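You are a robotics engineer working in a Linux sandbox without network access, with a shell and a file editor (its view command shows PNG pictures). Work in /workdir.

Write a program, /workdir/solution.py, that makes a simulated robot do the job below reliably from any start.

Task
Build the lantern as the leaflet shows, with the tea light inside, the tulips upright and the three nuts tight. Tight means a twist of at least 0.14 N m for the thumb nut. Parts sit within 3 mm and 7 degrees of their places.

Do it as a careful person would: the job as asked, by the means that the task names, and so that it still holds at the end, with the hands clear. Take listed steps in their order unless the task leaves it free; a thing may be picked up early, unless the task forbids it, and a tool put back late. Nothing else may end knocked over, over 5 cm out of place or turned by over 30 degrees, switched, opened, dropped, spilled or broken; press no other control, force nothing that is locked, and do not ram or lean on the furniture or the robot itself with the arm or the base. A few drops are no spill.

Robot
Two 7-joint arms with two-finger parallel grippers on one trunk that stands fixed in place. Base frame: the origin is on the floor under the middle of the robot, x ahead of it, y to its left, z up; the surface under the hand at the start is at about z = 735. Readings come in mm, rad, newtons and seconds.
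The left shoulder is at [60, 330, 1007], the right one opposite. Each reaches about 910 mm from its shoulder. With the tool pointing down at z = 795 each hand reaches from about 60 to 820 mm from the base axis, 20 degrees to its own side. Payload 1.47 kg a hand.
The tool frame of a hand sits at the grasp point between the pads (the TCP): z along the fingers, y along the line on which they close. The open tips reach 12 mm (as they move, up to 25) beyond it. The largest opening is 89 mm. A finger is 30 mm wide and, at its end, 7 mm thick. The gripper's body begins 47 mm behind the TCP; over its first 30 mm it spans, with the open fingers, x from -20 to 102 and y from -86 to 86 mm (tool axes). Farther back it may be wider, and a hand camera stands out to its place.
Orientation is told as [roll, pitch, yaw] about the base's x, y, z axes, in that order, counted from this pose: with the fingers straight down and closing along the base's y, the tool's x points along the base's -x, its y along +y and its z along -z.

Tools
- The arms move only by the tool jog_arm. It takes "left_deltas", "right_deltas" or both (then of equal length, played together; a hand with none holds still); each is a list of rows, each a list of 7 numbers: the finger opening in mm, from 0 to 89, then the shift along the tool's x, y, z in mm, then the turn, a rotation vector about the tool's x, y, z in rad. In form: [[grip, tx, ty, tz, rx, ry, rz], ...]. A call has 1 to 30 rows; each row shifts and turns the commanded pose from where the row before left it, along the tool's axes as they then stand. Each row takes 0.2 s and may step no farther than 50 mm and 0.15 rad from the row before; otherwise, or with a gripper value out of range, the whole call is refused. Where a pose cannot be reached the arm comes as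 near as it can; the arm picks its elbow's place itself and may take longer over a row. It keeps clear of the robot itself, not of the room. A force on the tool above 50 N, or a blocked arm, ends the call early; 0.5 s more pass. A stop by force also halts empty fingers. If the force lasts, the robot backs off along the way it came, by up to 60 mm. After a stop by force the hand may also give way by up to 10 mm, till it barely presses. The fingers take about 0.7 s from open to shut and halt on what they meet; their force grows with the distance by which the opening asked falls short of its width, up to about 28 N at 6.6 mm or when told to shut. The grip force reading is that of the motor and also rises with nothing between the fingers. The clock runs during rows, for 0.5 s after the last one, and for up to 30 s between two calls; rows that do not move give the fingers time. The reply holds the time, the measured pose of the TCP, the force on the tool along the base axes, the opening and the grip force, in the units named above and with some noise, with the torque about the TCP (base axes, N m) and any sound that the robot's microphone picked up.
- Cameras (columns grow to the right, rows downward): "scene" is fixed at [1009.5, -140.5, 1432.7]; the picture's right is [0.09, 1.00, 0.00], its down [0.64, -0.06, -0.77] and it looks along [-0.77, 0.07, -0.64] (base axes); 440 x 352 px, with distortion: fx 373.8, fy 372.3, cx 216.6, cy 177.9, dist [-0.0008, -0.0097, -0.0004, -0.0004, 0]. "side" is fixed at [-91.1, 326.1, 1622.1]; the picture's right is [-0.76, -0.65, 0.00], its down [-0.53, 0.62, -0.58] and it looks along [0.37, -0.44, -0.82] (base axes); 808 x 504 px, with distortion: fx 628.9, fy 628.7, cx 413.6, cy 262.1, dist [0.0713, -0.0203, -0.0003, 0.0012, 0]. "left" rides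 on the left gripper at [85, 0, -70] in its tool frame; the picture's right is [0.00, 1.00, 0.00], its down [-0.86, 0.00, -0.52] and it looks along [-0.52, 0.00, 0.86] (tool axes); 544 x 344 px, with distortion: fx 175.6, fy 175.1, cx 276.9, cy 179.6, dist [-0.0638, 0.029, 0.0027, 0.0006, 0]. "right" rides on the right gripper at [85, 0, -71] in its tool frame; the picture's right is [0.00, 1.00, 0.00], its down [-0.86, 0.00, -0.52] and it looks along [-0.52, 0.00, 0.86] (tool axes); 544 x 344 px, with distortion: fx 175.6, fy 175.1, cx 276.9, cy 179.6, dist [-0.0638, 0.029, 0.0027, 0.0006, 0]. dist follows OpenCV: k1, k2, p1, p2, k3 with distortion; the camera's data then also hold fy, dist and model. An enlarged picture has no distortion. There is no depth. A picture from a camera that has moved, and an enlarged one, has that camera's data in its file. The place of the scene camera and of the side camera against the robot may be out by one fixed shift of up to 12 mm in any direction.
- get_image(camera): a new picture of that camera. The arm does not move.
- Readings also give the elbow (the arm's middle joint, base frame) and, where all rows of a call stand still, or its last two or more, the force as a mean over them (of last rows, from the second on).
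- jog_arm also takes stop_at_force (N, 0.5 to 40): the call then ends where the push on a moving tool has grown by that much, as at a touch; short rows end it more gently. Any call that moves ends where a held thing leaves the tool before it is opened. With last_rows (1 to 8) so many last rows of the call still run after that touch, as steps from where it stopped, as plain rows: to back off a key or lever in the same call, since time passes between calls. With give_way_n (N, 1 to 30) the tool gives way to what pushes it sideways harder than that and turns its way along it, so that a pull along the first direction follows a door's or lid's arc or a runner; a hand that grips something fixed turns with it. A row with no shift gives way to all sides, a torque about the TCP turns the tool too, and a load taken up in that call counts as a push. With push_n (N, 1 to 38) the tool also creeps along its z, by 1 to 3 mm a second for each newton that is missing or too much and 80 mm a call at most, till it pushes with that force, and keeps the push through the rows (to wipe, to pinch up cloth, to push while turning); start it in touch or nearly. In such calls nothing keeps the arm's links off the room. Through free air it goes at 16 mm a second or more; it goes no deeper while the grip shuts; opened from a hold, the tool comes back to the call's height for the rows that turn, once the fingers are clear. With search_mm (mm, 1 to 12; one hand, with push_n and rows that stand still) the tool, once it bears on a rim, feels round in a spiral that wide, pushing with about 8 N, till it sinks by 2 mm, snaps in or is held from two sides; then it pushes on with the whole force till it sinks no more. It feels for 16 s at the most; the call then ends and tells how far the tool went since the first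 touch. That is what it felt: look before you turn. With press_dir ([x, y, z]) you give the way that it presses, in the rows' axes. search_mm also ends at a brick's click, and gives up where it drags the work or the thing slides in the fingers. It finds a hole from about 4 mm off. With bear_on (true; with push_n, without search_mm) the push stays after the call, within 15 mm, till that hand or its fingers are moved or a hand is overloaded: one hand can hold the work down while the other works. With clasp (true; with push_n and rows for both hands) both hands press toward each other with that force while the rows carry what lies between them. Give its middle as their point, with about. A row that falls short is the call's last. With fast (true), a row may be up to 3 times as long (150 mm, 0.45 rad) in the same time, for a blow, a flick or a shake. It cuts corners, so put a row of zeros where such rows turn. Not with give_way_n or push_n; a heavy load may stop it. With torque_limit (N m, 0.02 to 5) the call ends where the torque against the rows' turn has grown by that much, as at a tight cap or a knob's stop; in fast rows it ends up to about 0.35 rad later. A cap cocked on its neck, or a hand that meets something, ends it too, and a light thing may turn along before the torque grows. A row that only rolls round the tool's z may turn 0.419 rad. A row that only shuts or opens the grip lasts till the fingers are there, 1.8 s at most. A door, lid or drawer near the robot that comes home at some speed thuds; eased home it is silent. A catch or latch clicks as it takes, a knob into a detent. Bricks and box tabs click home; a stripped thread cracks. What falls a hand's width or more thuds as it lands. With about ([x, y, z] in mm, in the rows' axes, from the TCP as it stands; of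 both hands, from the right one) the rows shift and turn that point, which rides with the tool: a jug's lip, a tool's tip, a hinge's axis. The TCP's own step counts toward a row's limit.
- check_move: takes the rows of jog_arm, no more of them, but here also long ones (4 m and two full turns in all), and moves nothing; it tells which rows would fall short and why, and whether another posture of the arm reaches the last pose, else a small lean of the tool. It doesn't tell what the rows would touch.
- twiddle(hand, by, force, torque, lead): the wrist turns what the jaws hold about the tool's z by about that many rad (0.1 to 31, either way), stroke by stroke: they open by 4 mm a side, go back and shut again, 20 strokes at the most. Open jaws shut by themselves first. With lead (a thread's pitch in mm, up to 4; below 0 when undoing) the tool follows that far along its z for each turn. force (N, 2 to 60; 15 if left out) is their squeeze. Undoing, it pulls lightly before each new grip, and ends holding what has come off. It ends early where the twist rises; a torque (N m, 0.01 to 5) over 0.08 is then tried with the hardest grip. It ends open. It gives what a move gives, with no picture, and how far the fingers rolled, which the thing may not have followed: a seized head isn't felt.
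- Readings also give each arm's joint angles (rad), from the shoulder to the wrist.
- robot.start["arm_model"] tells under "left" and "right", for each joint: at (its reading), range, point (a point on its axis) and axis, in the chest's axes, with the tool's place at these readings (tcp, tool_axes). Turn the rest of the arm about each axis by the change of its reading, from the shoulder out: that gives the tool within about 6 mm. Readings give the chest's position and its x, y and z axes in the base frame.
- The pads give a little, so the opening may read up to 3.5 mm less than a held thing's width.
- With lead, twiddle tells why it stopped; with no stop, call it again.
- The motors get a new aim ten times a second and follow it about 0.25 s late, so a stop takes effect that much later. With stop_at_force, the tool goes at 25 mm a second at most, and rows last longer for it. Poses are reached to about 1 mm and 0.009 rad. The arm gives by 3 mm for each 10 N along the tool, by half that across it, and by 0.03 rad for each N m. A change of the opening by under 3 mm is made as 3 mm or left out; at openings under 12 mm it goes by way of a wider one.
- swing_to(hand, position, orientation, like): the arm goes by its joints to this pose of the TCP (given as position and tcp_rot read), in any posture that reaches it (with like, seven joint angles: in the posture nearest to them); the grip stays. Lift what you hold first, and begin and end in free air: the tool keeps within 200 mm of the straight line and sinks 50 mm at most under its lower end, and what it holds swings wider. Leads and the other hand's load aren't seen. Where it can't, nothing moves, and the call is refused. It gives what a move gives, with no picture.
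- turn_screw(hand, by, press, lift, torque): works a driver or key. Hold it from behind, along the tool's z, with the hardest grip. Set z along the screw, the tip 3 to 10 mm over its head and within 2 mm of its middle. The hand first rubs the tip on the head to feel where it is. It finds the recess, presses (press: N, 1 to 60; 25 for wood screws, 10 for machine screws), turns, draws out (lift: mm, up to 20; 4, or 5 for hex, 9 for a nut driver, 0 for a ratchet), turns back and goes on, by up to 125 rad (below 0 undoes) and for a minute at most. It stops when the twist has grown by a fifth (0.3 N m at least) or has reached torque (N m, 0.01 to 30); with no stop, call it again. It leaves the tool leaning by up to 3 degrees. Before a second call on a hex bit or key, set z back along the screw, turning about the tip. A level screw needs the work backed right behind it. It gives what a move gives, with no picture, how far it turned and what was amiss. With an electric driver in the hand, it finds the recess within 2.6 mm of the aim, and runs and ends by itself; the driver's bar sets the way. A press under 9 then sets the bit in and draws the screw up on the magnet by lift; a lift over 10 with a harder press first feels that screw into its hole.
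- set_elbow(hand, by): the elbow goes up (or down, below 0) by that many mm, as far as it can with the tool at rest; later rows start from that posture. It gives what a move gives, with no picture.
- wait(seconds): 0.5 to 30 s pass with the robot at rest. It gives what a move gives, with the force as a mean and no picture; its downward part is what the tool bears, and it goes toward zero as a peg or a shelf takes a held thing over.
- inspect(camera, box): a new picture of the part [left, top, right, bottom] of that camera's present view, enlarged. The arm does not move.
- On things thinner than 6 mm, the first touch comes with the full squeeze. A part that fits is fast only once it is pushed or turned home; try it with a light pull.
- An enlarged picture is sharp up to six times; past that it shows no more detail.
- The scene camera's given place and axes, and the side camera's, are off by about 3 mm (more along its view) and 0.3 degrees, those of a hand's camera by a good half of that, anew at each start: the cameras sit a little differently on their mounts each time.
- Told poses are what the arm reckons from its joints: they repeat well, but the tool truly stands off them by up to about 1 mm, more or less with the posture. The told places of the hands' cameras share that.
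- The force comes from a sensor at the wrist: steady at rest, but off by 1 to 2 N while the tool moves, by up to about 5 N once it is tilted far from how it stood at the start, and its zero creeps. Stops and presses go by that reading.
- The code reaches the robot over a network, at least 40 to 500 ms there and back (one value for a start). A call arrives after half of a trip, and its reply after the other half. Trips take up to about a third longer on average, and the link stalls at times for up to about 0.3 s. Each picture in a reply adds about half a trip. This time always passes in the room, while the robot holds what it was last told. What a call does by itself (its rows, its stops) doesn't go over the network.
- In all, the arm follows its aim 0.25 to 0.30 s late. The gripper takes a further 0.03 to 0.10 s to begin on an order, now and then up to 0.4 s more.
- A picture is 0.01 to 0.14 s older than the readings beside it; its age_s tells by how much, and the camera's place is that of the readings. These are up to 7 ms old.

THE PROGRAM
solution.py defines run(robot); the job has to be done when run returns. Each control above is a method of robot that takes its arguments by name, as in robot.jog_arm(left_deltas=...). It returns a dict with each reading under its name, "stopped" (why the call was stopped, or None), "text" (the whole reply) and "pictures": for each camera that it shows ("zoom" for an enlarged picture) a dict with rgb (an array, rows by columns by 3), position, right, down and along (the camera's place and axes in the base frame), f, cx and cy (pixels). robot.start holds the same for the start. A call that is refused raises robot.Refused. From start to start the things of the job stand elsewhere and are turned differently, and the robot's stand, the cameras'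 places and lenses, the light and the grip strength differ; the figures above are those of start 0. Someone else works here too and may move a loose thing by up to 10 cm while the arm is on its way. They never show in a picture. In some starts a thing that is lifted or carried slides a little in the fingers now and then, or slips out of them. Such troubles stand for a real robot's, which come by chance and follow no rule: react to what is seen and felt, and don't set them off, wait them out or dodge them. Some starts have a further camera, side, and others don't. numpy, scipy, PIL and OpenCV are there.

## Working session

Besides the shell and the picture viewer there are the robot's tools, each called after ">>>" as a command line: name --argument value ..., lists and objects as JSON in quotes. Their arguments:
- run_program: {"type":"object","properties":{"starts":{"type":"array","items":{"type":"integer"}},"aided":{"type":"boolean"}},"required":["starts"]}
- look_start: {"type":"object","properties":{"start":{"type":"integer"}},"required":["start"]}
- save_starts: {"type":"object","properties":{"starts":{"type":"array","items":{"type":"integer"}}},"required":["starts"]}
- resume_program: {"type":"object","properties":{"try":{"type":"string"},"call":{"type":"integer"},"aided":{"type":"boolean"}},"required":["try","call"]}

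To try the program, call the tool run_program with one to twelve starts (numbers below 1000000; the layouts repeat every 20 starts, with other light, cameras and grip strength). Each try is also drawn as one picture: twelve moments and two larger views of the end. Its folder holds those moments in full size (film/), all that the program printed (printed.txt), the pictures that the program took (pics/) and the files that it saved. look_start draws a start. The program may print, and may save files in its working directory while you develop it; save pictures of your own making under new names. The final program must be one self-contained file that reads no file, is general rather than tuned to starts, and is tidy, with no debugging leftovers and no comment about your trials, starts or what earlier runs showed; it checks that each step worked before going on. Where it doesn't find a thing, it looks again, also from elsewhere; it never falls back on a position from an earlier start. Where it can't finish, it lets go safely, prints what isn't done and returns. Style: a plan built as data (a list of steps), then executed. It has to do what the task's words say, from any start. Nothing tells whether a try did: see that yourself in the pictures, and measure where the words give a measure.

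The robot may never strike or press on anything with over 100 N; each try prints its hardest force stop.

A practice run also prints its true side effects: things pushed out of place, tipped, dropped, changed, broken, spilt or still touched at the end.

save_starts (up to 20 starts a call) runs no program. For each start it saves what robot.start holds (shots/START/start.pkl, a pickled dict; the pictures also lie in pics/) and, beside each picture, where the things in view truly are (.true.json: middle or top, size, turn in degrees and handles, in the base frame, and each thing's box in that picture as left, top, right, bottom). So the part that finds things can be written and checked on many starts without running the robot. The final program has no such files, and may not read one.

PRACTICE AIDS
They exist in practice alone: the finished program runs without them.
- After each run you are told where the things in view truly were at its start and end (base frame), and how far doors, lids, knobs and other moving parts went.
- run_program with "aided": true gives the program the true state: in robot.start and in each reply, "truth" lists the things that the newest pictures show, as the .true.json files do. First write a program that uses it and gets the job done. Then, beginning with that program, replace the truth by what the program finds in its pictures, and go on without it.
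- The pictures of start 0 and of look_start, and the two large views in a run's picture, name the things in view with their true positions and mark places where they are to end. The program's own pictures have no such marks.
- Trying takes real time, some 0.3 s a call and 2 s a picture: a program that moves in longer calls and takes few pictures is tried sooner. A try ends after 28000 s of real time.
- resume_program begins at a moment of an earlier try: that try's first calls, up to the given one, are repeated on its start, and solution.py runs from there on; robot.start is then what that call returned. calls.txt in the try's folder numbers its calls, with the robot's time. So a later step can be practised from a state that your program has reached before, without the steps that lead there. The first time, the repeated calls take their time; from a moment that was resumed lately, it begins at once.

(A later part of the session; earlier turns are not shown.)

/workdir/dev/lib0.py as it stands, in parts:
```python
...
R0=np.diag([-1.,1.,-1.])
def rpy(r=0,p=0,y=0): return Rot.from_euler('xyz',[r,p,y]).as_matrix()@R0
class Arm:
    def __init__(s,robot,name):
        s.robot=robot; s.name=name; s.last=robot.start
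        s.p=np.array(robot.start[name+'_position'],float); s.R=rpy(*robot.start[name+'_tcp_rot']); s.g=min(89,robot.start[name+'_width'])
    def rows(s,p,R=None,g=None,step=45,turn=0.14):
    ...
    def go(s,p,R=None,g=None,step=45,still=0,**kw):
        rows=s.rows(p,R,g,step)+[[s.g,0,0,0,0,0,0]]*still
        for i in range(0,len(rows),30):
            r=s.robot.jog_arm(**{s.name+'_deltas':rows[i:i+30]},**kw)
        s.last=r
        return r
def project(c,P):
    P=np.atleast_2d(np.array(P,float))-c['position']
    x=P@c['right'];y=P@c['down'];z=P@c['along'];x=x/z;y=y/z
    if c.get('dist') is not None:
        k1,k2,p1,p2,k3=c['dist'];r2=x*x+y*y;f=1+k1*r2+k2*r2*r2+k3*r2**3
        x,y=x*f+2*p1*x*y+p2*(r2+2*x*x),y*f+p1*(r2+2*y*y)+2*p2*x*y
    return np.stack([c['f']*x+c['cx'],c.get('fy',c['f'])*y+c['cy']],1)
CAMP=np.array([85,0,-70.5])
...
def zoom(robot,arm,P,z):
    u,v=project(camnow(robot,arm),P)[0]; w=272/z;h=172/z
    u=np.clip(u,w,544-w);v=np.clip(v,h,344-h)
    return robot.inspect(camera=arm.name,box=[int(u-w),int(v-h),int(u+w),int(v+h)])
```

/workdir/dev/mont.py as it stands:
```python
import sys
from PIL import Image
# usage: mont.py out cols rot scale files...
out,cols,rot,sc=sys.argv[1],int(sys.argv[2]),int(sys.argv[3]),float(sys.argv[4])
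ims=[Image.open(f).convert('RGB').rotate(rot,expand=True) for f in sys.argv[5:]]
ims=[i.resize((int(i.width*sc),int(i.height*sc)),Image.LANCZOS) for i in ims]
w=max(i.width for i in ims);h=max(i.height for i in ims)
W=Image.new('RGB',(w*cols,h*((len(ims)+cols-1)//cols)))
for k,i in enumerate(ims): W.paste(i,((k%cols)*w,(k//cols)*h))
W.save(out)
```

View /tmp/a.png

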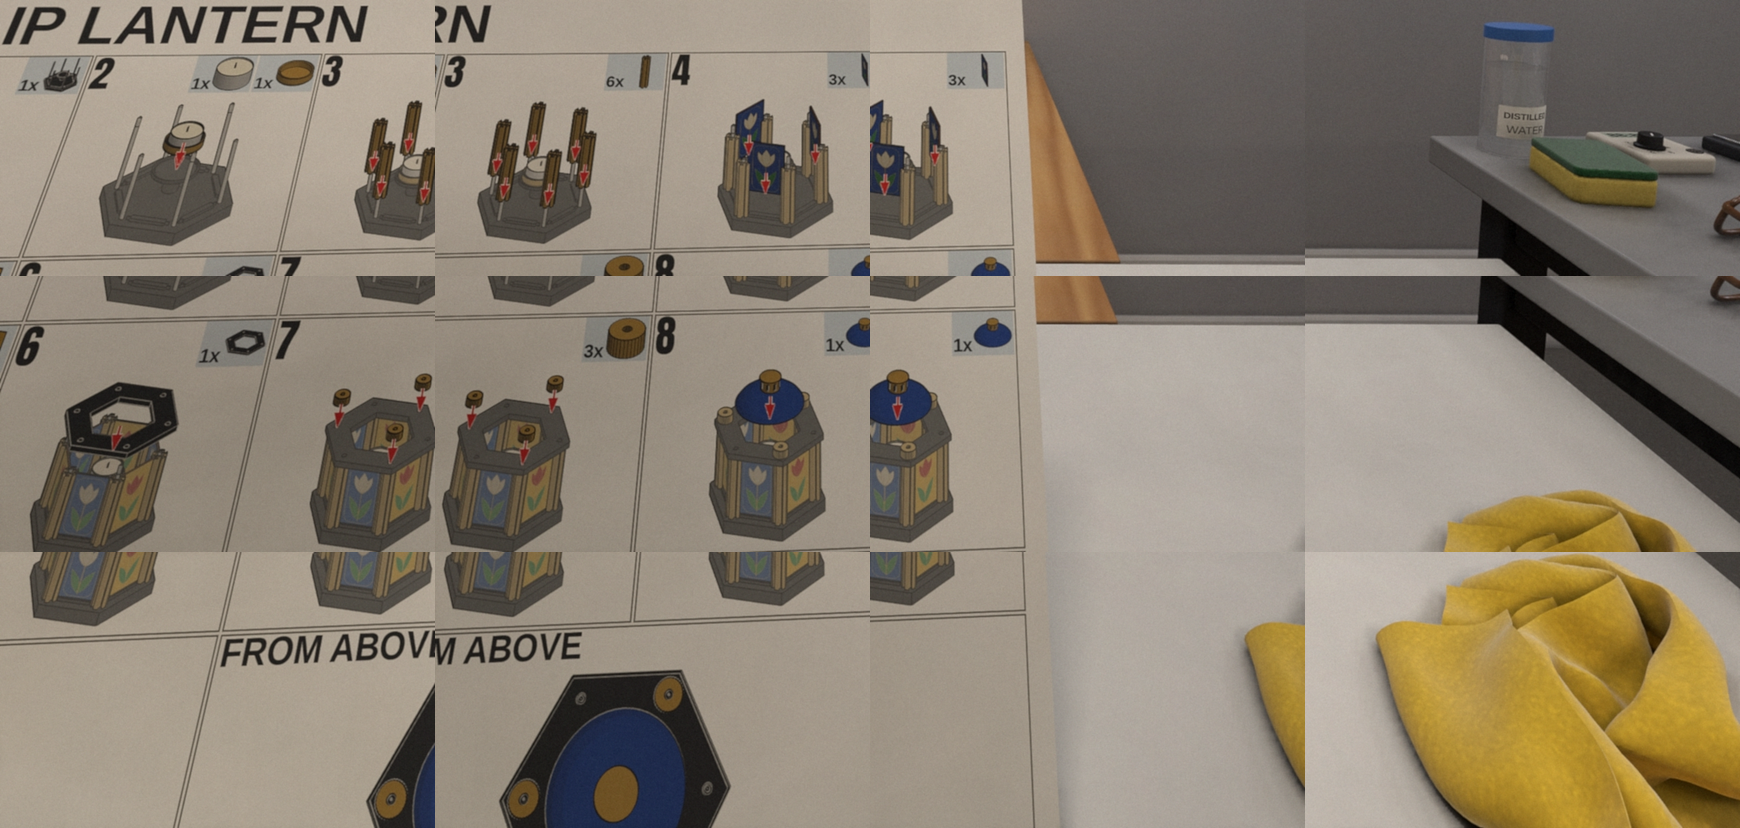

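View /tmp/b.png

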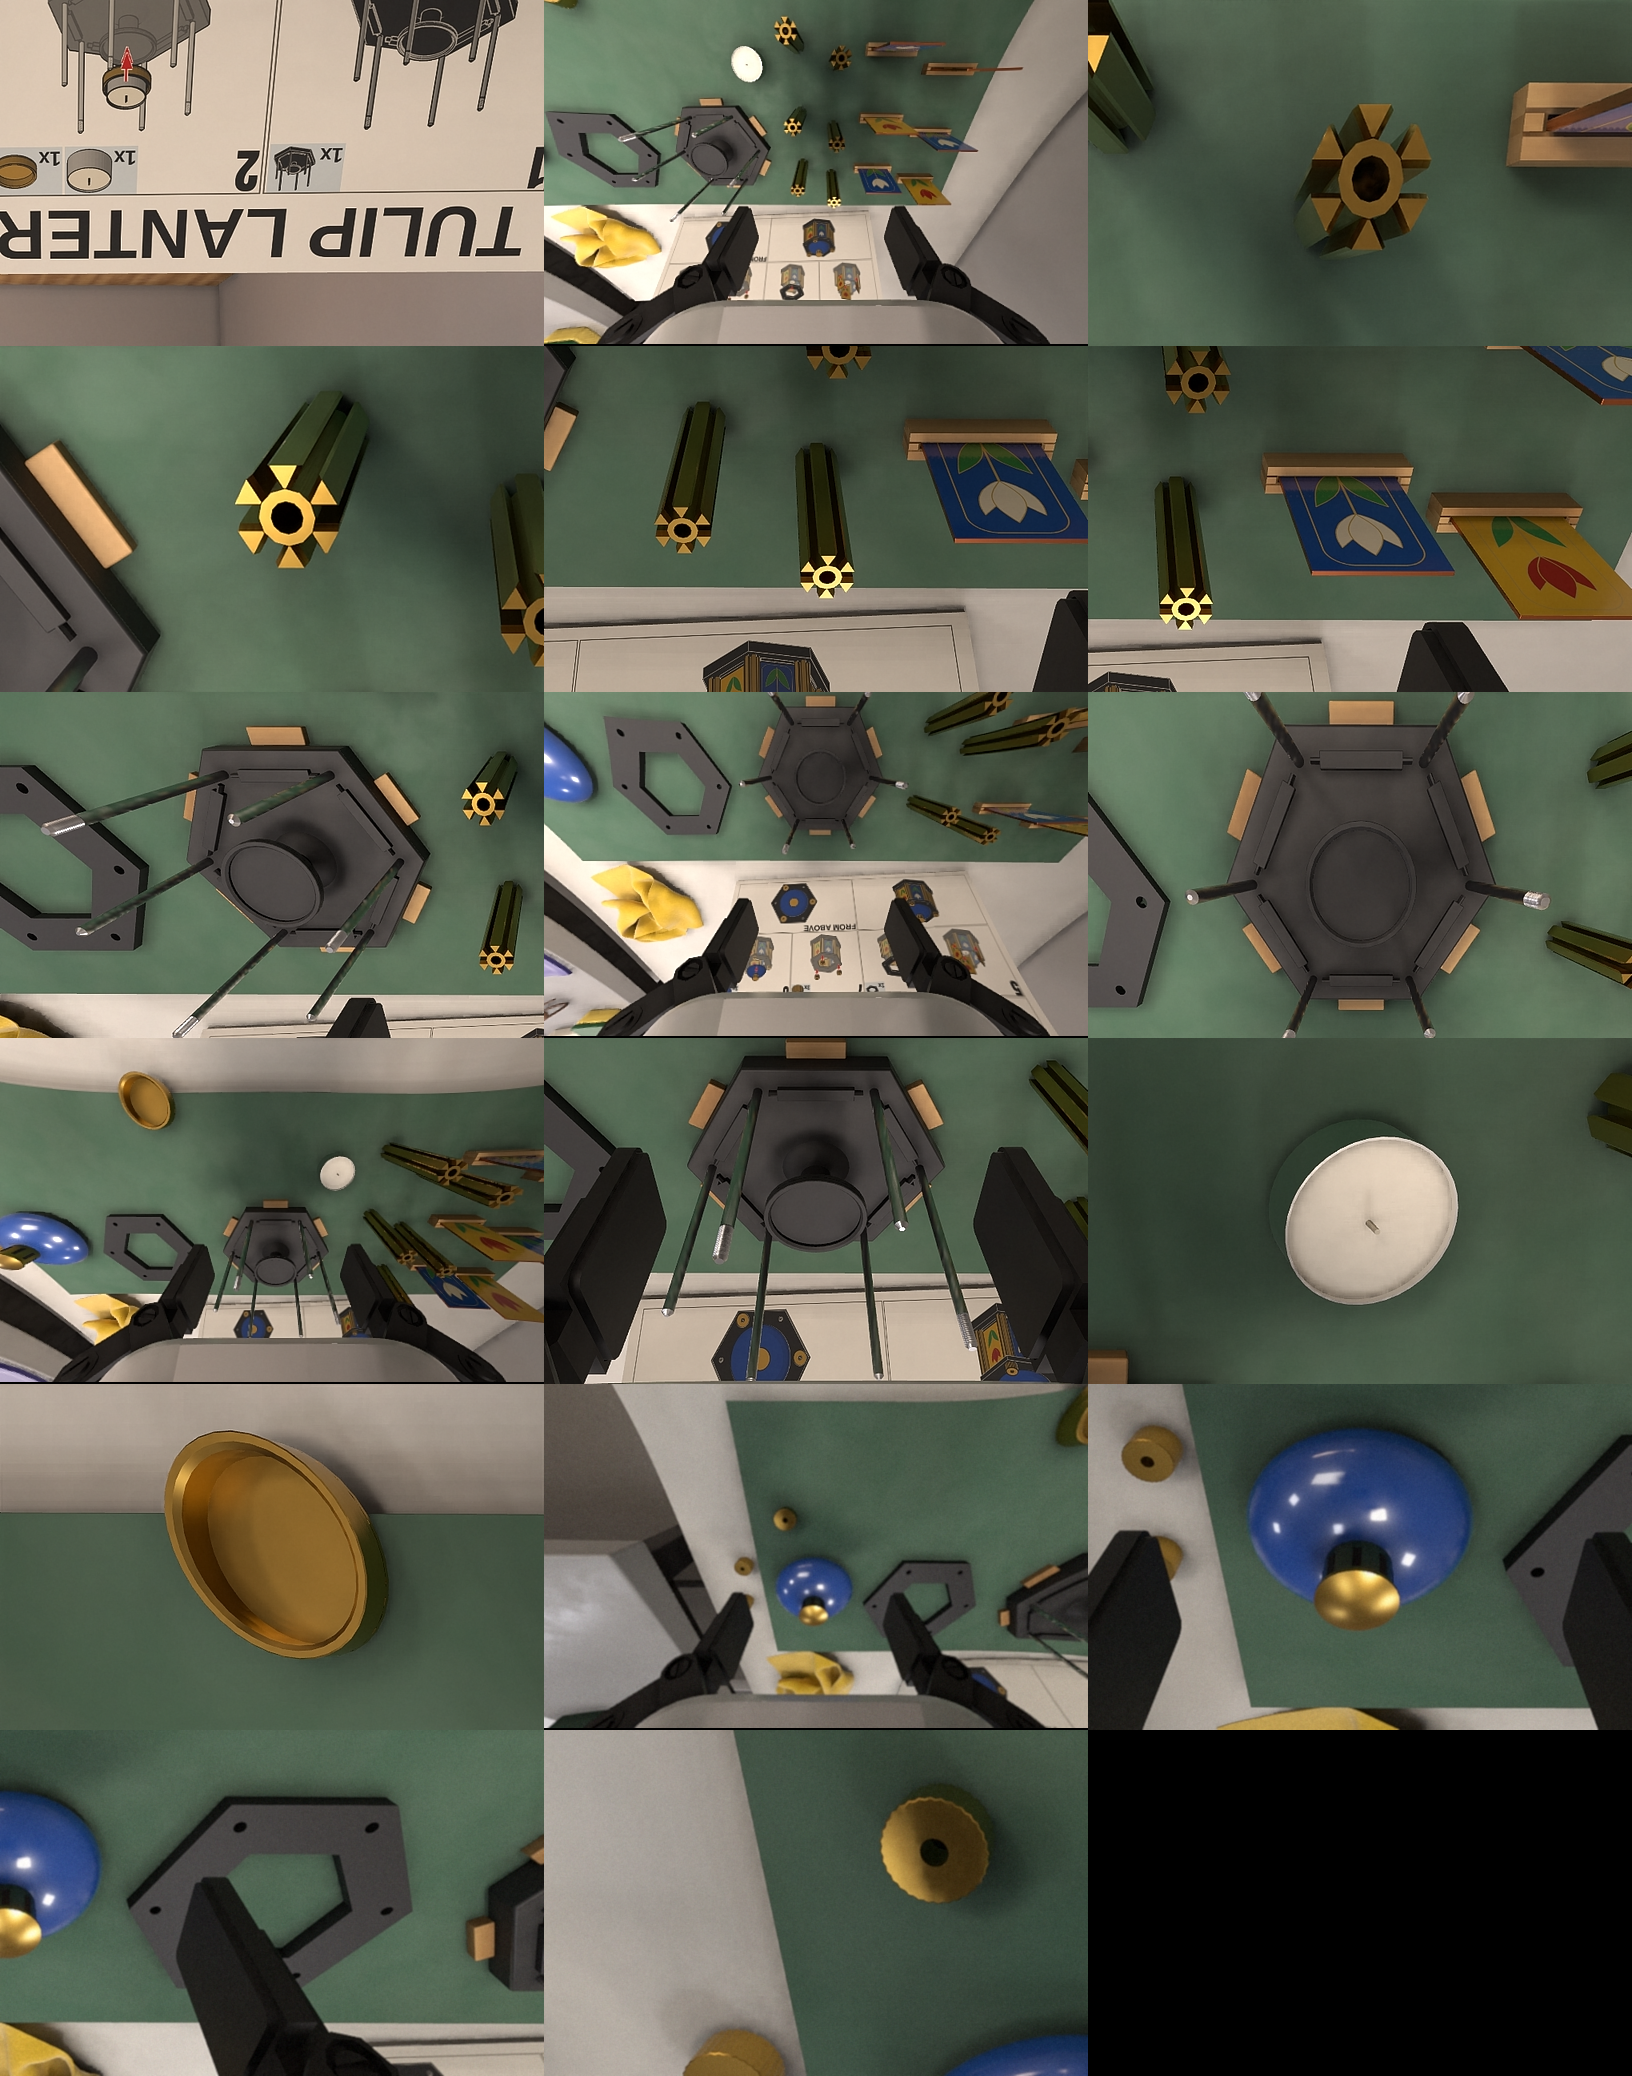

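```bash
cd /workdir; P=runs/004_start1/pics; python3 dev/mont.py /tmp/a.png 2 180 1 $P/003_zoom.png $P/008_zoom.png  $P/006_zoom.png $P/005_zoom.png; cat $P/013_zoom.json
cat > dev/vis.py <<'E'
import json,numpy as np,cv2
from PIL import Image
import sys; sys.path.insert(0,'/workdir/dev')
from lib0 import project
def load(f):
    f=f.replace('.png','');c=json.load(open(f+'.json'))
    for k in('position','right','down','along'): c[k]=np.array(c[k])
    if 'dist' in c: c['dist']=np.array(c['dist'],float)
    c['rgb']=np.array(Image.open(f+'.png').convert('RGB'));return c
def ray(c,uv):
    uv=np.array(uv,float).reshape(-1,1,2)
    K=np.array([[c['f'],0,c['cx']],[0,c.get('fy',c['f']),c['cy']],[0,0,1]])
    xy=cv2.undistortPoints(uv,K,c.get('dist')).reshape(-1,2)
    d=xy[:,:1]*c['right']+xy[:,1:]*c['down']+c['along'];return d/np.linalg.norm(d,axis=1,keepdims=True)
def onz(c,uv,z):
    d=ray(c,uv);return c['position']+d*((z-c['position'][2])/d[:,2:])
def tri(obs):
    A=0;b=0
    for c,uv in obs:
        d=ray(c,uv)[0];M=np.eye(3)-np.outer(d,d);A=A+M;b=b+M@c['position']
    p=np.linalg.solve(A,b);return p,[float(np.linalg.norm(project(c,p)[0]-uv).round(1)) for c,uv in obs]
def rect(c,ctr,half,s,grid=0):
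    n=int(2*half*s);g=(np.arange(n)-(n-1)/2)/s
    X,Y=np.meshgrid(g+ctr[0],g+ctr[1],indexing='ij')
    uv=project(c,np.stack([X.ravel(),Y.ravel(),np.full(X.size,ctr[2])],1)).astype(np.float32).reshape(n,n,2)
    im=cv2.remap(c['rgb'],uv[...,0],uv[...,1],cv2.INTER_CUBIC)
    if grid:
        o=im.copy()
        for k in np.arange(-int(half/grid),int(half/grid)+1):
            q=int(round((n-1)/2+k*grid*s));col=(255,0,0) if k%5==0 else (0,255,255)
            cv2.line(o,(q,0),(q,n),col);cv2.line(o,(0,q),(n,q),col)
        im=cv2.addWeighted(im,.75,o,.25,0)
    return im
def save(f,ims,cols=None):
    if not isinstance(ims,list): ims=[ims]
    cols=cols or len(ims);h=max(i.shape[0] for i in ims);w=max(i.shape[1] for i in ims)
    W=np.zeros((h*((len(ims)+cols-1)//cols),w*cols,3),np.uint8)
    for k,i in enumerate(ims):
        if i.ndim==2: i=np.dstack([i]*3)
        W[k//cols*h:k//cols*h+i.shape[0],k%cols*w:k%cols*w+i.shape[1]]=i
    Image.fromarray(W).save(f)
def gam(im,g=0.5): return (255*(im/255.)**g).astype(np.uint8)
E
python3 - <<'E'
import sys; sys.path.insert(0,'dev')
from vis import *
np.set_printoptions(precision=1,suppress=True)
P='runs/004_start1/pics/'
a=load(P+'017_zoom');b=load(P+'021_zoom');c=load(P+'024_zoom')
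print(tri([(a,(46,138)),(c,(176,221))]))
print(tri([(a,(234,129)),(c,(357,190))]))
print(tri([(a,(80,239)),(b,(103,206)),(c,(123,275))]))
print(tri([(a,(331,255)),(b,(455,209)),(c,(427,310))]))
print(tri([(a,(176,342)),(b,(201,343))]))
print(tri([(a,(311,327)),(b,(342,341)),(c,(334,339))]))
print('base corners',tri([(a,(429,166)),(b,(408,203)),(c,(400,125))]), tri([(a,(342,60)),(b,(361,33)),(c,(347,29))]),tri([(a,(204,60)),(b,(186,33)),(c,(196,30))]))
print('ped',tri([(a,(273,190)),(b,(274,190)),(c,(272,178))]))
save('/tmp/b.png',[rect(load(P+'013_zoom'),(300,278,831),13,22,1),rect(load(P+'014_zoom'),(365,228,831),13,22,1),rect(load(P+'033_zoom'),onz(load(P+'033_zoom'),(390,122),759)[0],13,22,1)])
E
```

```text
{"position": [314.6, 260.6, 1020.1], "right": [-0.0025, 1.0, -0.0018], "down": [0.8546, 0.003, 0.5192], "along": [0.5192, -0.0003, -0.8546], "f": 983.9, "cx": 163.9, "cy": 883.2, "age_s": 0.014}(array([365.9,  68.5, 861.9]), [0.5, 0.6])
(array([366.9, 130.1, 847.9]), [0.9, 1.0])
(array([420.2,  37. , 847.6]), [1.5, 1.4, 0.7])
(array([420.1, 161. , 860.8]), [1.7, 0.2, 1.8])
(array([468.9,  71.5, 863.7]), [2.0, 2.5])
(array([474.1, 130.1, 847.5]), [0.8, 0.9, 0.6])
base corners (array([423.1, 178.5, 750.9]), [4.3, 4.7, 0.4]) (array([352.8, 139.7, 757.5]), [1.7, 3.8, 3.1]) (array([353.4,  58.6, 756.4]), [2.4, 4.6, 1.9])
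ped (array([417.4,  99.9, 797.3]), [1.5, 0.7, 1.6])
```

View /tmp/a.png

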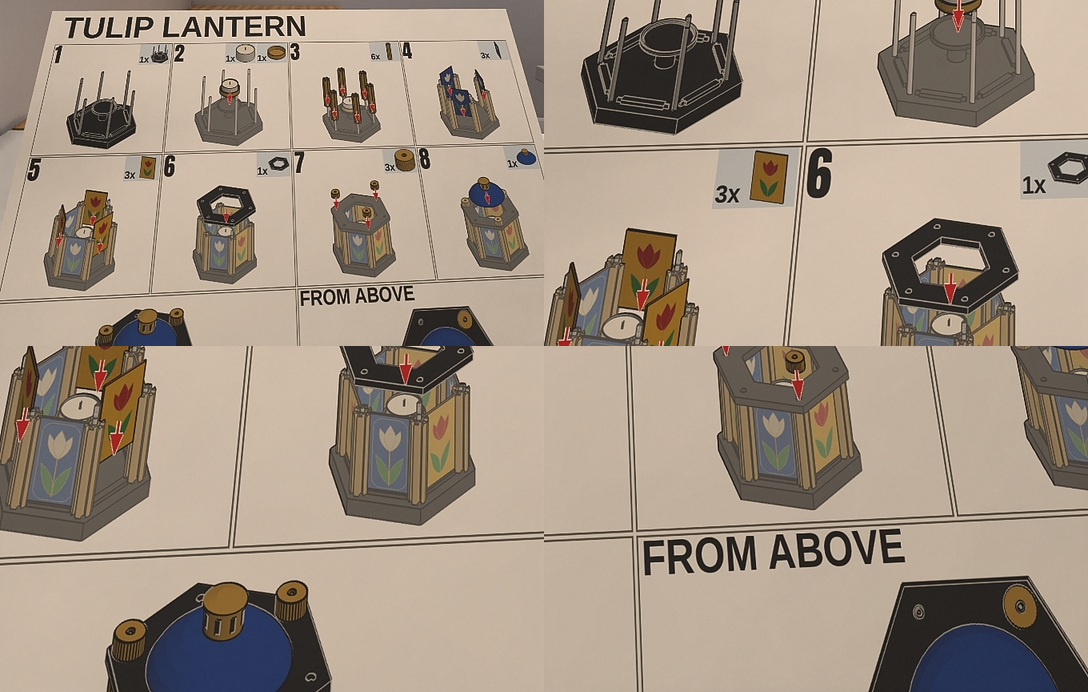

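View /tmp/b.png

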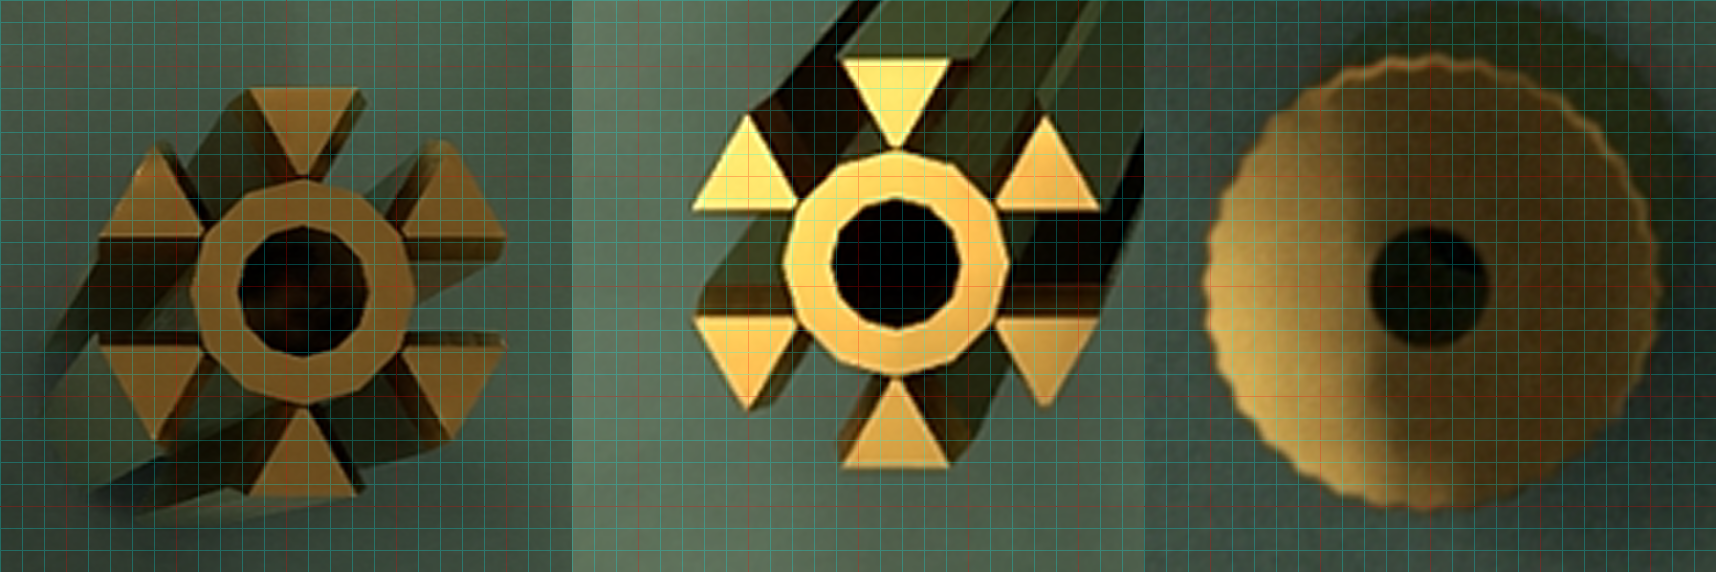

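```bash
cd /workdir; python3 dev/mont.py /tmp/a.png 2 0 2 shots/10/pics/000_scene.png shots/4/pics/000_scene.png
cat >> dev/lib0.py <<'E'
def fk(m,q,chest=np.array([0,0,1007.1])):
    R=np.eye(3);t=np.zeros(3);pts=[]
    for a,p,ax,v in zip(m['at'],m['point'],m['axis'],q):
        p=np.array(p);pts.append(R@p+t+chest)
        Q=Rot.from_rotvec(np.array(ax)/np.linalg.norm(ax)*(v-a)).as_matrix()
        t=R@(p-Q@p)+t;R=R@Q
    return R@np.array(m['tcp'])+t+chest,R@np.array(m['tool_axes']).T,pts
def ik(m,p,R):
    from scipy.optimize import least_squares
    lo,hi=np.array(m['range']).T
    def res(q):
        a,b,_=fk(m,q);return np.r_[(a-p)/10,Rot.from_matrix(b@R.T).as_rotvec()*10,q[2]*.3]
    return least_squares(res,[0,0,0,2,0,1.2,0],bounds=(lo,hi)).x
def swing(robot,A,p,R):
    q=ik(robot.start['arm_model'][A.name],np.array(p,float),R)
    r=robot.swing_to(hand=A.name,position=[float(x) for x in p],orientation=[float(x) for x in Rot.from_matrix(R@R0).as_euler('xyz')],like=[float(x) for x in q])
    A.p=np.array(p,float);A.R=R
    print('like',q.round(2)); rep(A,r)
    return r
def rep(A,r):
    n=A.name;e=Rot.from_matrix(rpy(*r[n+'_tcp_rot'])@A.R.T).as_rotvec()*1000
    print(n[0],r['clock'],A.p.round(1),'err',(r[n+'_position']-A.p).round(1),e.round(0),'q',np.round(r[n+'_joint angles'],2),'el',np.round(r[n+'_elbow']),'F',r[n+'_force'],r[n+'_width'],r['stopped'] or '',[k for k in r if 'leant' in k] or '')
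np.set_printoptions(suppress=True,linewidth=200)
E
cat dev/lib0.py > solution.py; cat >> solution.py <<'E'
def run(robot):
    R=Arm(robot,'right');L=Arm(robot,'left');D=np.radians
    r=swing(robot,R,[350,-330,1050],rpy(0,0,D(-90)));print(r['text'][-300:])
    swing(robot,L,[380,160,1020],rpy(0,0,D(90)))
    for p,y in (([306,278,900],90),([306,278,860],90),([306,340,900],90),([280,78,880],90),([420,-50,940],90),([420,-50,940],30),([306,278,940],90),([420,-50,940],150),([476,278,900],90),([306,278,900],90),([330,250,1100],90)):
        r=L.go(p,rpy(0,0,D(y)));rep(L,r)
        r=robot.wait(seconds=1);rep(L,r)
    r=L.go([400,100,950],still=5);rep(L,r)
    for d in ([.3,0,0],[.3,0,0],[.3,0,0],[-.3,0,0],[-.3,0,0],[0,.3,0],[0,.3,0],[0,.3,0],[0,-.3,0],[0,-.3,0],[0,0,-10],[0,0,-10],[0,0,10]):
        r=L.go(L.p+d);rep(L,r)
E
```

```text
(no output)
```

View /tmp/a.png

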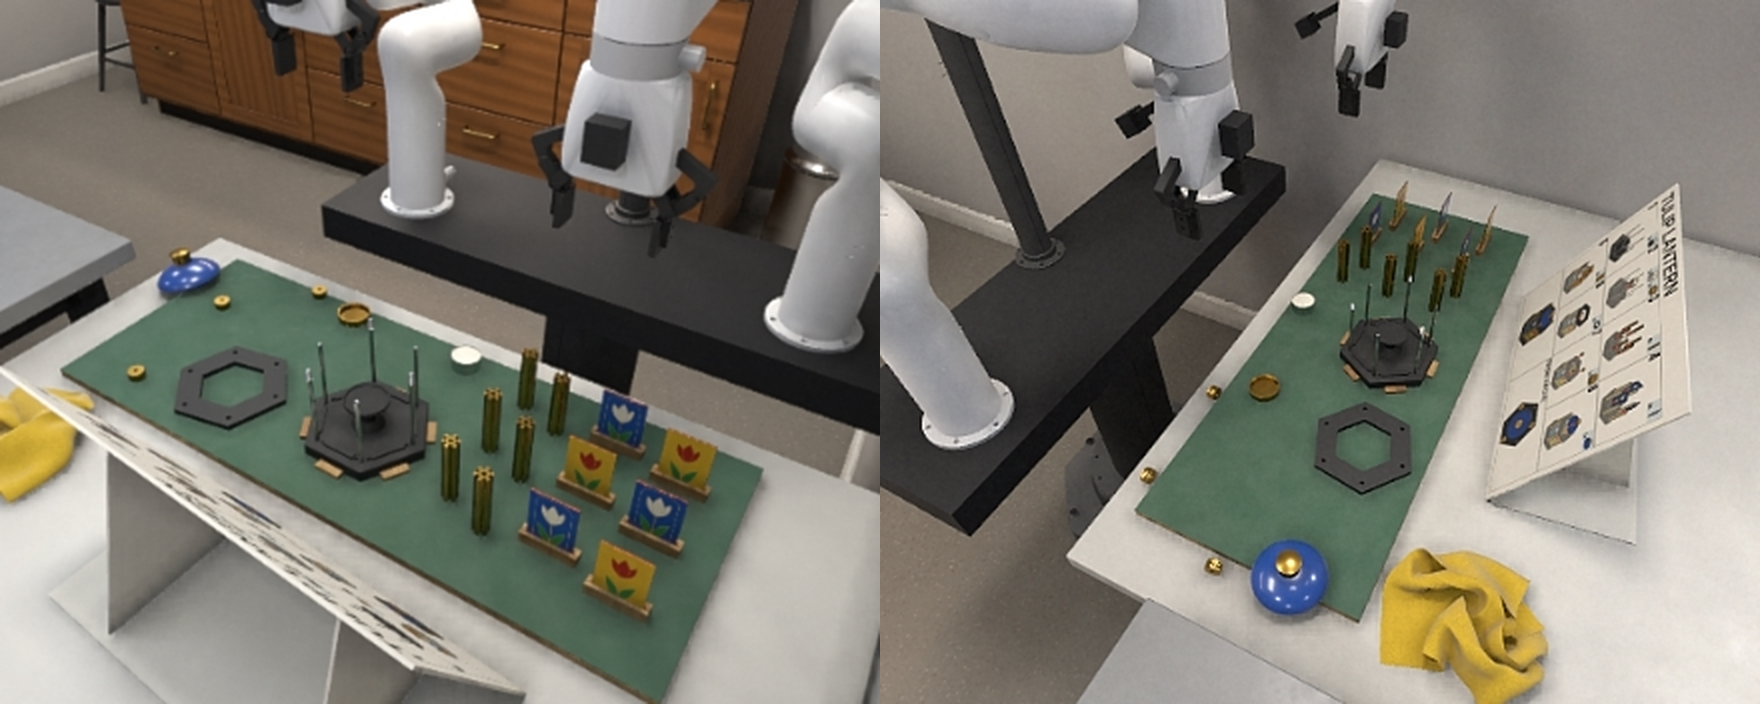

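>>> run_program --starts '[0]' --aided true

```text
start 0: the program ran to its end; ended at 64 s after 38 calls; force stops 0; side effects: none; picture: runs/005_start0/film.png
truly, at the start (base frame, mm): candle cup middle [221.0, -188.0, 752.0], turned -177.0 degrees; tea light middle [303.0, -31.0, 757.0], turned -139.0 degrees; corner post middle [280.0, 78.0, 789.0], turned -90.0 degrees; corner post middle [300.0, 128.0, 789.0], turned -90.0 degrees; corner post middle [365.0, 78.0, 789.0], turned -90.0 degrees; corner post middle [385.0, 128.0, 789.0], turned -90.0 degrees; corner post middle [450.0, 78.0, 789.0], turned -90.0 degrees; corner post middle [470.0, 128.0, 789.0], turned -90.0 degrees; blue tulip panel middle [286.0, 198.0, 786.0], turned -90.0 degrees; yellow tulip panel middle [306.0, 278.0, 786.0], turned -90.0 degrees; blue tulip panel middle [391.0, 278.0, 786.0], turned -90.0 degrees; yellow tulip panel middle [371.0, 198.0, 786.0], turned -90.0 degrees; blue tulip panel middle [456.0, 198.0, 786.0], turned -90.0 degrees; yellow tulip panel middle [476.0, 278.0, 786.0], turned -90.0 degrees; top ring middle [459.0, -259.0, 751.0], turned -5.0 degrees; lantern roof middle [450.0, -404.0, 772.0], turned -103.0 degrees
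truly, at the end (base frame, mm): candle cup middle [221.0, -188.0, 752.0], turned -177.0 degrees; tea light middle [303.0, -31.0, 757.0], turned -139.0 degrees; corner post middle [280.0, 78.0, 789.0], turned -90.0 degrees; corner post middle [300.0, 128.0, 789.0], turned -90.0 degrees; corner post middle [365.0, 78.0, 789.0], turned -90.0 degrees; corner post middle [385.0, 128.0, 789.0], turned -90.0 degrees; corner post middle [450.0, 78.0, 789.0], turned -90.0 degrees; corner post middle [470.0, 128.0, 789.0], turned -90.0 degrees; blue tulip panel middle [286.0, 198.0, 786.0], turned -90.0 degrees; yellow tulip panel middle [306.0, 278.0, 786.0], turned -90.0 degrees; blue tulip panel middle [391.0, 278.0, 786.0], turned -90.0 degrees; yellow tulip panel middle [371.0, 198.0, 786.0], turned -90.0 degrees; blue tulip panel middle [456.0, 198.0, 786.0], turned -90.0 degrees; yellow tulip panel middle [476.0, 278.0, 786.0], turned -90.0 degrees; top ring middle [459.0, -259.0, 751.0], turned -5.0 degrees; lantern roof middle [450.0, -404.0, 772.0], turned -103.0 degrees
-0.18 -0.44  0.48  1.86  0.2   1.67 -1.29] el [ -16.  292. 1292.] F [0.0, -0.3, 0.4] 88.7  
l 49.2 [ 330.  250. 1100.] err [ 42.8 -85.7  56.6] [-0. -1. -2.] q [-0.18 -0.44  0.48  1.86  0.2   1.67 -1.29] el [ -16.  292. 1292.] F [-0.3, -0.1, 0.4] 88.7  
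l 52.0 [400. 100. 950.] err [ 41.6 -85.6  55.7] [-0. -1. -2.] q [-0.09  0.09  0.81  1.86 -0.07  1.23 -0.83] el [ 125.  298. 1296.] F [-0.1, 0.1, 0.1] 88.7  
l 52.9 [400.3 100.  950. ] err [ 42.4 -85.8  55.8] [ 0.  0. -2.] q [-0.09  0.09  0.81  1.85 -0.07  1.23 -0.83] el [ 126.  298. 1295.] F [-0.3, -0.1, 0.1] 88.7  
l 53.8 [400.6 100.  950. ] err [ 42.1 -85.8  55.9] [-0. -1. -2.] q [-0.09  0.09  0.81  1.85 -0.07  1.23 -0.83] el [ 126.  298. 1295.] F [-0.1, -0.1, 0.2] 88.7  
l 54.7 [400.9 100.  950. ] err [ 41.8 -85.8  55.9] [ 0.  0. -2.] q [-0.09  0.09  0.81  1.85 -0.07  1.23 -0.83] el [ 126.  298. 1295.] F [-0.2, -0.2, 0.2] 88.7  
l 55.6 [400.6 100.  950. ] err [ 42.1 -85.8  55.9] [ 0.  0. -2.] q [-0.09  0.09  0.81  1.85 -0.07  1.23 -0.83] el [ 126.  298. 1295.] F [-0.2, -0.1, 0.3] 88.7  
l 56.5 [400.3 100.  950. ] err [ 42.4 -85.8  55.9] [ 0.  0. -2.] q [-0.09  0.09  0.81  1.85 -0.07  1.23 -0.83] el [ 126.  298. 1295.] F [-0.2, -0.2, 0.1] 88.7  
l 57.5 [400.3 100.3 950. ] err [ 42.4 -86.1  55.9] [ 0.  0. -2.] q [-0.09  0.09  0.81  1.85 -0.07  1.23 -0.83] el [ 126.  298. 1295.] F [-0.1, -0.1, 0.3] 88.7  
l 58.4 [400.3 100.6 950. ] err [ 42.6 -85.4  56.1] [-0. -1. -2.] q [-0.09  0.09  0.81  1.85 -0.07  1.23 -0.83] el [ 126.  298. 1296.] F [-0.1, -0.1, 0.2] 88.7  
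l 59.3 [400.3 100.9 950. ] err [ 42.4 -86.   56.2] [ 0.  0. -2.] q [-0.09  0.09  0.81  1.85 -0.07  1.23 -0.83] el [ 126.  298. 1296.] F [-0.1, -0.1, 0.1] 88.7  
l 60.2 [400.3 100.6 950. ] err [ 42.4 -85.7  56.2] [ 0.  0. -2.] q [-0.09  0.09  0.81  1.85 -0.07  1.23 -0.83] el [ 126.  298. 1296.] F [-0.1, -0.1, 0.1] 88.7  
l 61.1 [400.3 100.3 950. ] err [ 42.4 -85.4  56.2] [ 0.  0. -2.] q [-0.09  0.09  0.81  1.85 -0.07  1.23 -0.83] el [ 126.  298. 1296.] F [-0.2, -0.2, 0.2] 88.7  
l 62.0 [400.3 100.3 940. ] err [ 42.2 -85.6  55.6] [ 0.  0. -2.] q [-0.09  0.1   0.81  1.88 -0.08  1.2  -0.83] el [ 128.  298. 1295.] F [0.2, 0.2, -0.1] 88.7  
l 62.9 [400.3 100.3 930. ] err [ 42.5 -85.4  56.2] [ 0.  0. -2.] q [-0.08  0.11  0.81  1.9  -0.08  1.17 -0.82] el [ 130.  298. 1295.] F [-0.1, 0.1, 0.1] 88.7  
l 63.9 [400.3 100.3 940. ] err [ 42.3 -85.6  56.1] [-2. -1. -2.] q [-0.09  0.1   0.81  1.88 -0.08  1.2  -0.83] el [ 127.  298. 1295.] F [-0.1, 0.1, 0.0] 88.7
```

```bash
cd /workdir; head -28 runs/005_start0/printed.txt | cut -c1-330; python3 - <<'E'
import sys; sys.path.insert(0,'dev')
from vis import *
np.set_printoptions(precision=0,suppress=True)
c=load('shots/4/pics/000_scene');B=np.array([570,50,0])
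f=lambda u,v:((u-880)/2,v/2)
print('wall foot',onz(c,[f(1110,305),f(1225,345)],0)-B)
print('table corners',onz(c,[f(1382,160),f(1067,556),f(1758,255)],735)-B)
print('board corners',onz(c,[f(1368,194),f(1528,234),f(1358,619),f(1136,510)],747)-B)
print('leaflet foot',onz(c,[f(1487,500),f(1636,543)],735)-B)
o=[]
d=load('shots/3/pics/000_scene');d['position']=d['position']+np.array([150,100,0])
print('leaf top right',tri([(c,f(1690,412)),(d,(1743-1320,124))])[0]-B,'left',tri([(c,f(1679,183)),(d,(1655-1320,53))])[0]-B)
E
```

```text
like [-0.   -0.65 -0.    2.37 -0.    1.42 -1.57]
r 2.5 [ 350. -330. 1050.] err [-0.1  0.1 -0.4] [ 2. -4. -5.] q [ 0.02 -0.66 -0.02  2.38 -0.01  1.42 -1.56] el [ -77. -334. 1271.] F [0.1, 0.1, -0.2] 88.7  
, 0.1, -0.2]
right_ft_torque: [-0.02, 0.01, 0.0]
right_width: 88.7
right_grasp_force: 0.1
right_joint angles: [0.023, -0.656, -0.017, 2.379, -0.01, 1.415, -1.555]
right_elbow: [-76.9, -333.7, 1271.1]
chest position: [-0.0, -0.1, 1007.1]
chest axes: [[1.0, 0.0, 0.0], [0.0, 1.0, 0.0], [0.0, 0.0, 1.0]]
like [ 0.49 -0.39  0.    2.27 -0.    1.26 -1.08]
l 5.2 [ 380.  160. 1020.] err [0.2 0.6 0.5] [-2. -2. -2.] q [ 0.47 -0.39  0.01  2.28  0.    1.26 -1.09] el [   2.  359. 1298.] F [0.2, 0.2, -0.3] 88.7  
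l 7.4 [306. 278. 900.] err [ 42.2 -69.   67.5] [ 2. -0. -4.] q [ 0.4  -0.55  0.    2.54 -0.    1.15 -1.18] el [ -39.  372. 1285.] F [-0.1, -0.1, 0.2] 88.7 stopped in row 4 (left hand): the arm was blocked; the commanded pose is now the measured one ['the left forearm leant on something, up to 18 N']
l 9.0 [306. 278. 900.] err [ 42.1 -68.9  67.4] [ 2. -0. -4.] q [ 0.4  -0.55  0.    2.54 -0.    1.15 -1.18] el [ -39.  372. 1285.] F [-0.1, 0.0, 0.2] 88.7  
l 10.0 [306. 278. 860.] err [ 41.5 -69.   67.1] [ 3.  4. -4.] q [ 0.4  -0.5   0.    2.63 -0.    1.02 -1.17] el [ -27.  367. 1289.] F [-0.1, -0.2, -0.1] 88.7  
l 11.6 [306. 278. 860.] err [ 41.8 -68.8  67.6] [ 2. -0. -4.] q [ 0.4  -0.5   0.    2.63 -0.    1.02 -1.17] el [ -28.  367. 1289.] F [-0.1, -0.1, 0.1] 88.7  
l 13.7 [306. 340. 900.] err [ 42.8 -84.9  56.3] [ 2. -0. -4.] q [ 0.3  -0.6  -0.04  2.61 -0.03  1.13 -1.3 ] el [ -55.  368. 1279.] F [0.0, 0.0, 0.2] 88.7 stopped in row 2 (left hand): the arm was blocked; the commanded pose is now the measured one ['the left forearm leant on something, up to 32 N']
l 15.4 [306. 340. 900.] err [ 42.8 -84.9  56.3] [ 2. -0. -4.] q [ 0.3  -0.6  -0.04  2.61 -0.03  1.13 -1.3 ] el [ -55.  368. 1279.] F [0.0, 0.1, 0.2] 88.7  
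l 18.1 [280.  78. 880.] err [ 42.3 -83.5  56.6] [ 2. -0. -4.] q [ 0.52 -0.12  0.38  2.25  0.05  1.   -0.71] el [  63.  306. 1304.] F [-0.2, -0.2, 0.2] 88.7  
l 19.8 [280.  78. 880.] err [ 42.3 -83.6  56.7] [ 2. -0. -4.] q [ 0.52 -0.12  0.38  2.25  0.05  1.   -0.71] el [  63.  306. 1304.] F [-0.2, -0.1, 0.2] 88.7  
l 22.3 [420. -50. 940.] err [ 41.8 -85.4  57.1] [ 2. -0. -4.] q [ 0.61  0.53  0.37  1.26 -0.19  1.38 -0.61] el [ 206.  206. 1235.] F [0.0, 0.2, -0.1] 88.7  
l 23.9 [420. -50. 940.] err [ 41.7 -85.3  57.1] [ 2. -0. -4.] q [ 0.61  0.53  0.37  1.26 -0.19  1.38 -0.61] el [ 206.  206. 1235.] F [-0.2, 0.2, -0.1] 88.7  
l 26.2 [420. -50. 940.] err [ 42.  -85.   56.6] [-0. -4. -8.] q [ 0.49  0.56  0.54  1.27 -0.28  1.39 -1.61] el [ 217.  215. 1232.] F [-0.1, 0.2, 0.0] 88.7  
l 27.9 [420. -50. 940.] err [ 42.  -85.   56.6] [-0. -4. -4.] q [ 0.49  0.56  0.54  1.27 -0.28  1.39 -1.61] el [ 217.  215. 1232.] F [-0.1, 0.0, 0.1] 88.7  
l 31.1 [306. 278. 940.] err [ 43.4 -85.6  57.1] [ 0.  0. -4.] q [ 0.12 -0.56  0.27  2.44  0.15  1.24 -1.27] el [ -53.  329. 1283.] F [-0.2, 0.1, 0.4] 88.7  
l 32.8 [306. 278. 940.] err [ 43.5 -85.6  57.1] [ 0.  0. -4.] q [ 0.12 -0.56  0.27  2.44  0.15  1.24 -1.27] el [ -53.  329. 1283.] F [-0.1, 0.1, 0.2] 88.7  
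l 35.9 [420. -50. 940.] err [ 41.8 -85.1  56.7] [ 4.  2. -4.] q [ 0.46  0.57  0.59  1.26 -0.31  1.4   0.5 ] el [ 222.  217. 1230.] F [-0.1, 0.2, 0.1] 88.7  
l 37.5 [420. -50. 940.] err [ 41.8 -85.   56.6] [ 4.  2. -4.] q [ 0.46  0.57  0.59  1.26 -0.31  1.4   0.5 ] el [ 222.  217. 1230.] F [-0.2, 0.3, 0.2] 88.7  
wall foot [[-1114.   443.     0.]
 [ -670.   457.     0.]]
table corners [[-231.  543.  735.]
 [-237. -490.  735.]
 [ 529.  554.  735.]]
board corners [[-201.  393.  747.]
 [ 125.  407.  747.]
 [ 126. -403.  747.]
 [-192. -403.  747.]]
leaflet foot [[ 217. -177.  735.]
 [ 407. -152.  735.]]
leaf top right [ 376. -102.  962.] left [317. 297. 978.]
```

```bash
cd /workdir; cat >> dev/lib0.py <<'E'
def ori(yaw,tilt=0):
    return rpy(0,-np.radians(tilt),np.radians(yaw))
def view(robot,A,T,yaw,tilt,ang,dist,z,via=None):
    R=ori(yaw,tilt);a=np.radians(ang)
    p=np.array(T,float)-R@(CAMP+dist*np.array([-np.sin(a),0,np.cos(a)]))
    if via:
        A.go([A.p[0],A.p[1],via]);A.go([p[0],p[1],via],R)
    r=A.go(p,R,still=2);rep(A,r)
    return zoom(robot,A,T,z)
E
cat dev/lib0.py > solution.py; cat >> solution.py <<'E'
def run(robot):
    R=Arm(robot,'right');L=Arm(robot,'left');D=np.radians
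    swing(robot,L,[400,330,1100],ori(90))
    swing(robot,R,[450,-200,1000],ori(90))
    B=np.array([570,50,0])
    view(robot,R,B+[0,0,800],90,40,32,190,2.5)
    zoom(robot,R,B+[0,-62,840],6)
    zoom(robot,R,B+[53.7,-31,850],6)
    zoom(robot,R,B+[0,-62,762],6)
    zoom(robot,R,B+[0,0,790],6)
    view(robot,R,[430,-102,753],90,30,32,150,6,via=950)
    view(robot,R,[401,83,757],90,30,32,150,6,via=900)
    view(robot,R,[604,-130,751],90,20,32,200,3,via=900)
    view(robot,R,[600,-343,775],180,40,32,200,4,via=950)
    view(robot,R,[604,-130,751],180,0,5,200,2.2,via=950)
    view(robot,R,[430,-102,753],180,0,0,150,5)
    view(robot,R,B+[0,0,797],270,0,0,180,6,via=950)
    zoom(robot,R,B+[-50,0,760],5)
    view(robot,R,[430,-250,740],360,0,10,330,2,via=1000)
    robot.get_image(camera='right')
    R.go([400,-330,1050])
    rng=np.random.default_rng(0)
    for k in range(3):
        r=L.go([520,200,1000]);r=L.go([570+20*k,50-20*k,1000]);rep(L,r)
        for d in ([0,0,-30],[0,0,-5],[0.4,0,-3],[0,0.4,-3],[-0.4,0,-3],[0,-.4,-3],[0,0,-1],[0,0,-1]):
            r=L.go(L.p+d);rep(L,r)
E
```

```text
(no output)
```

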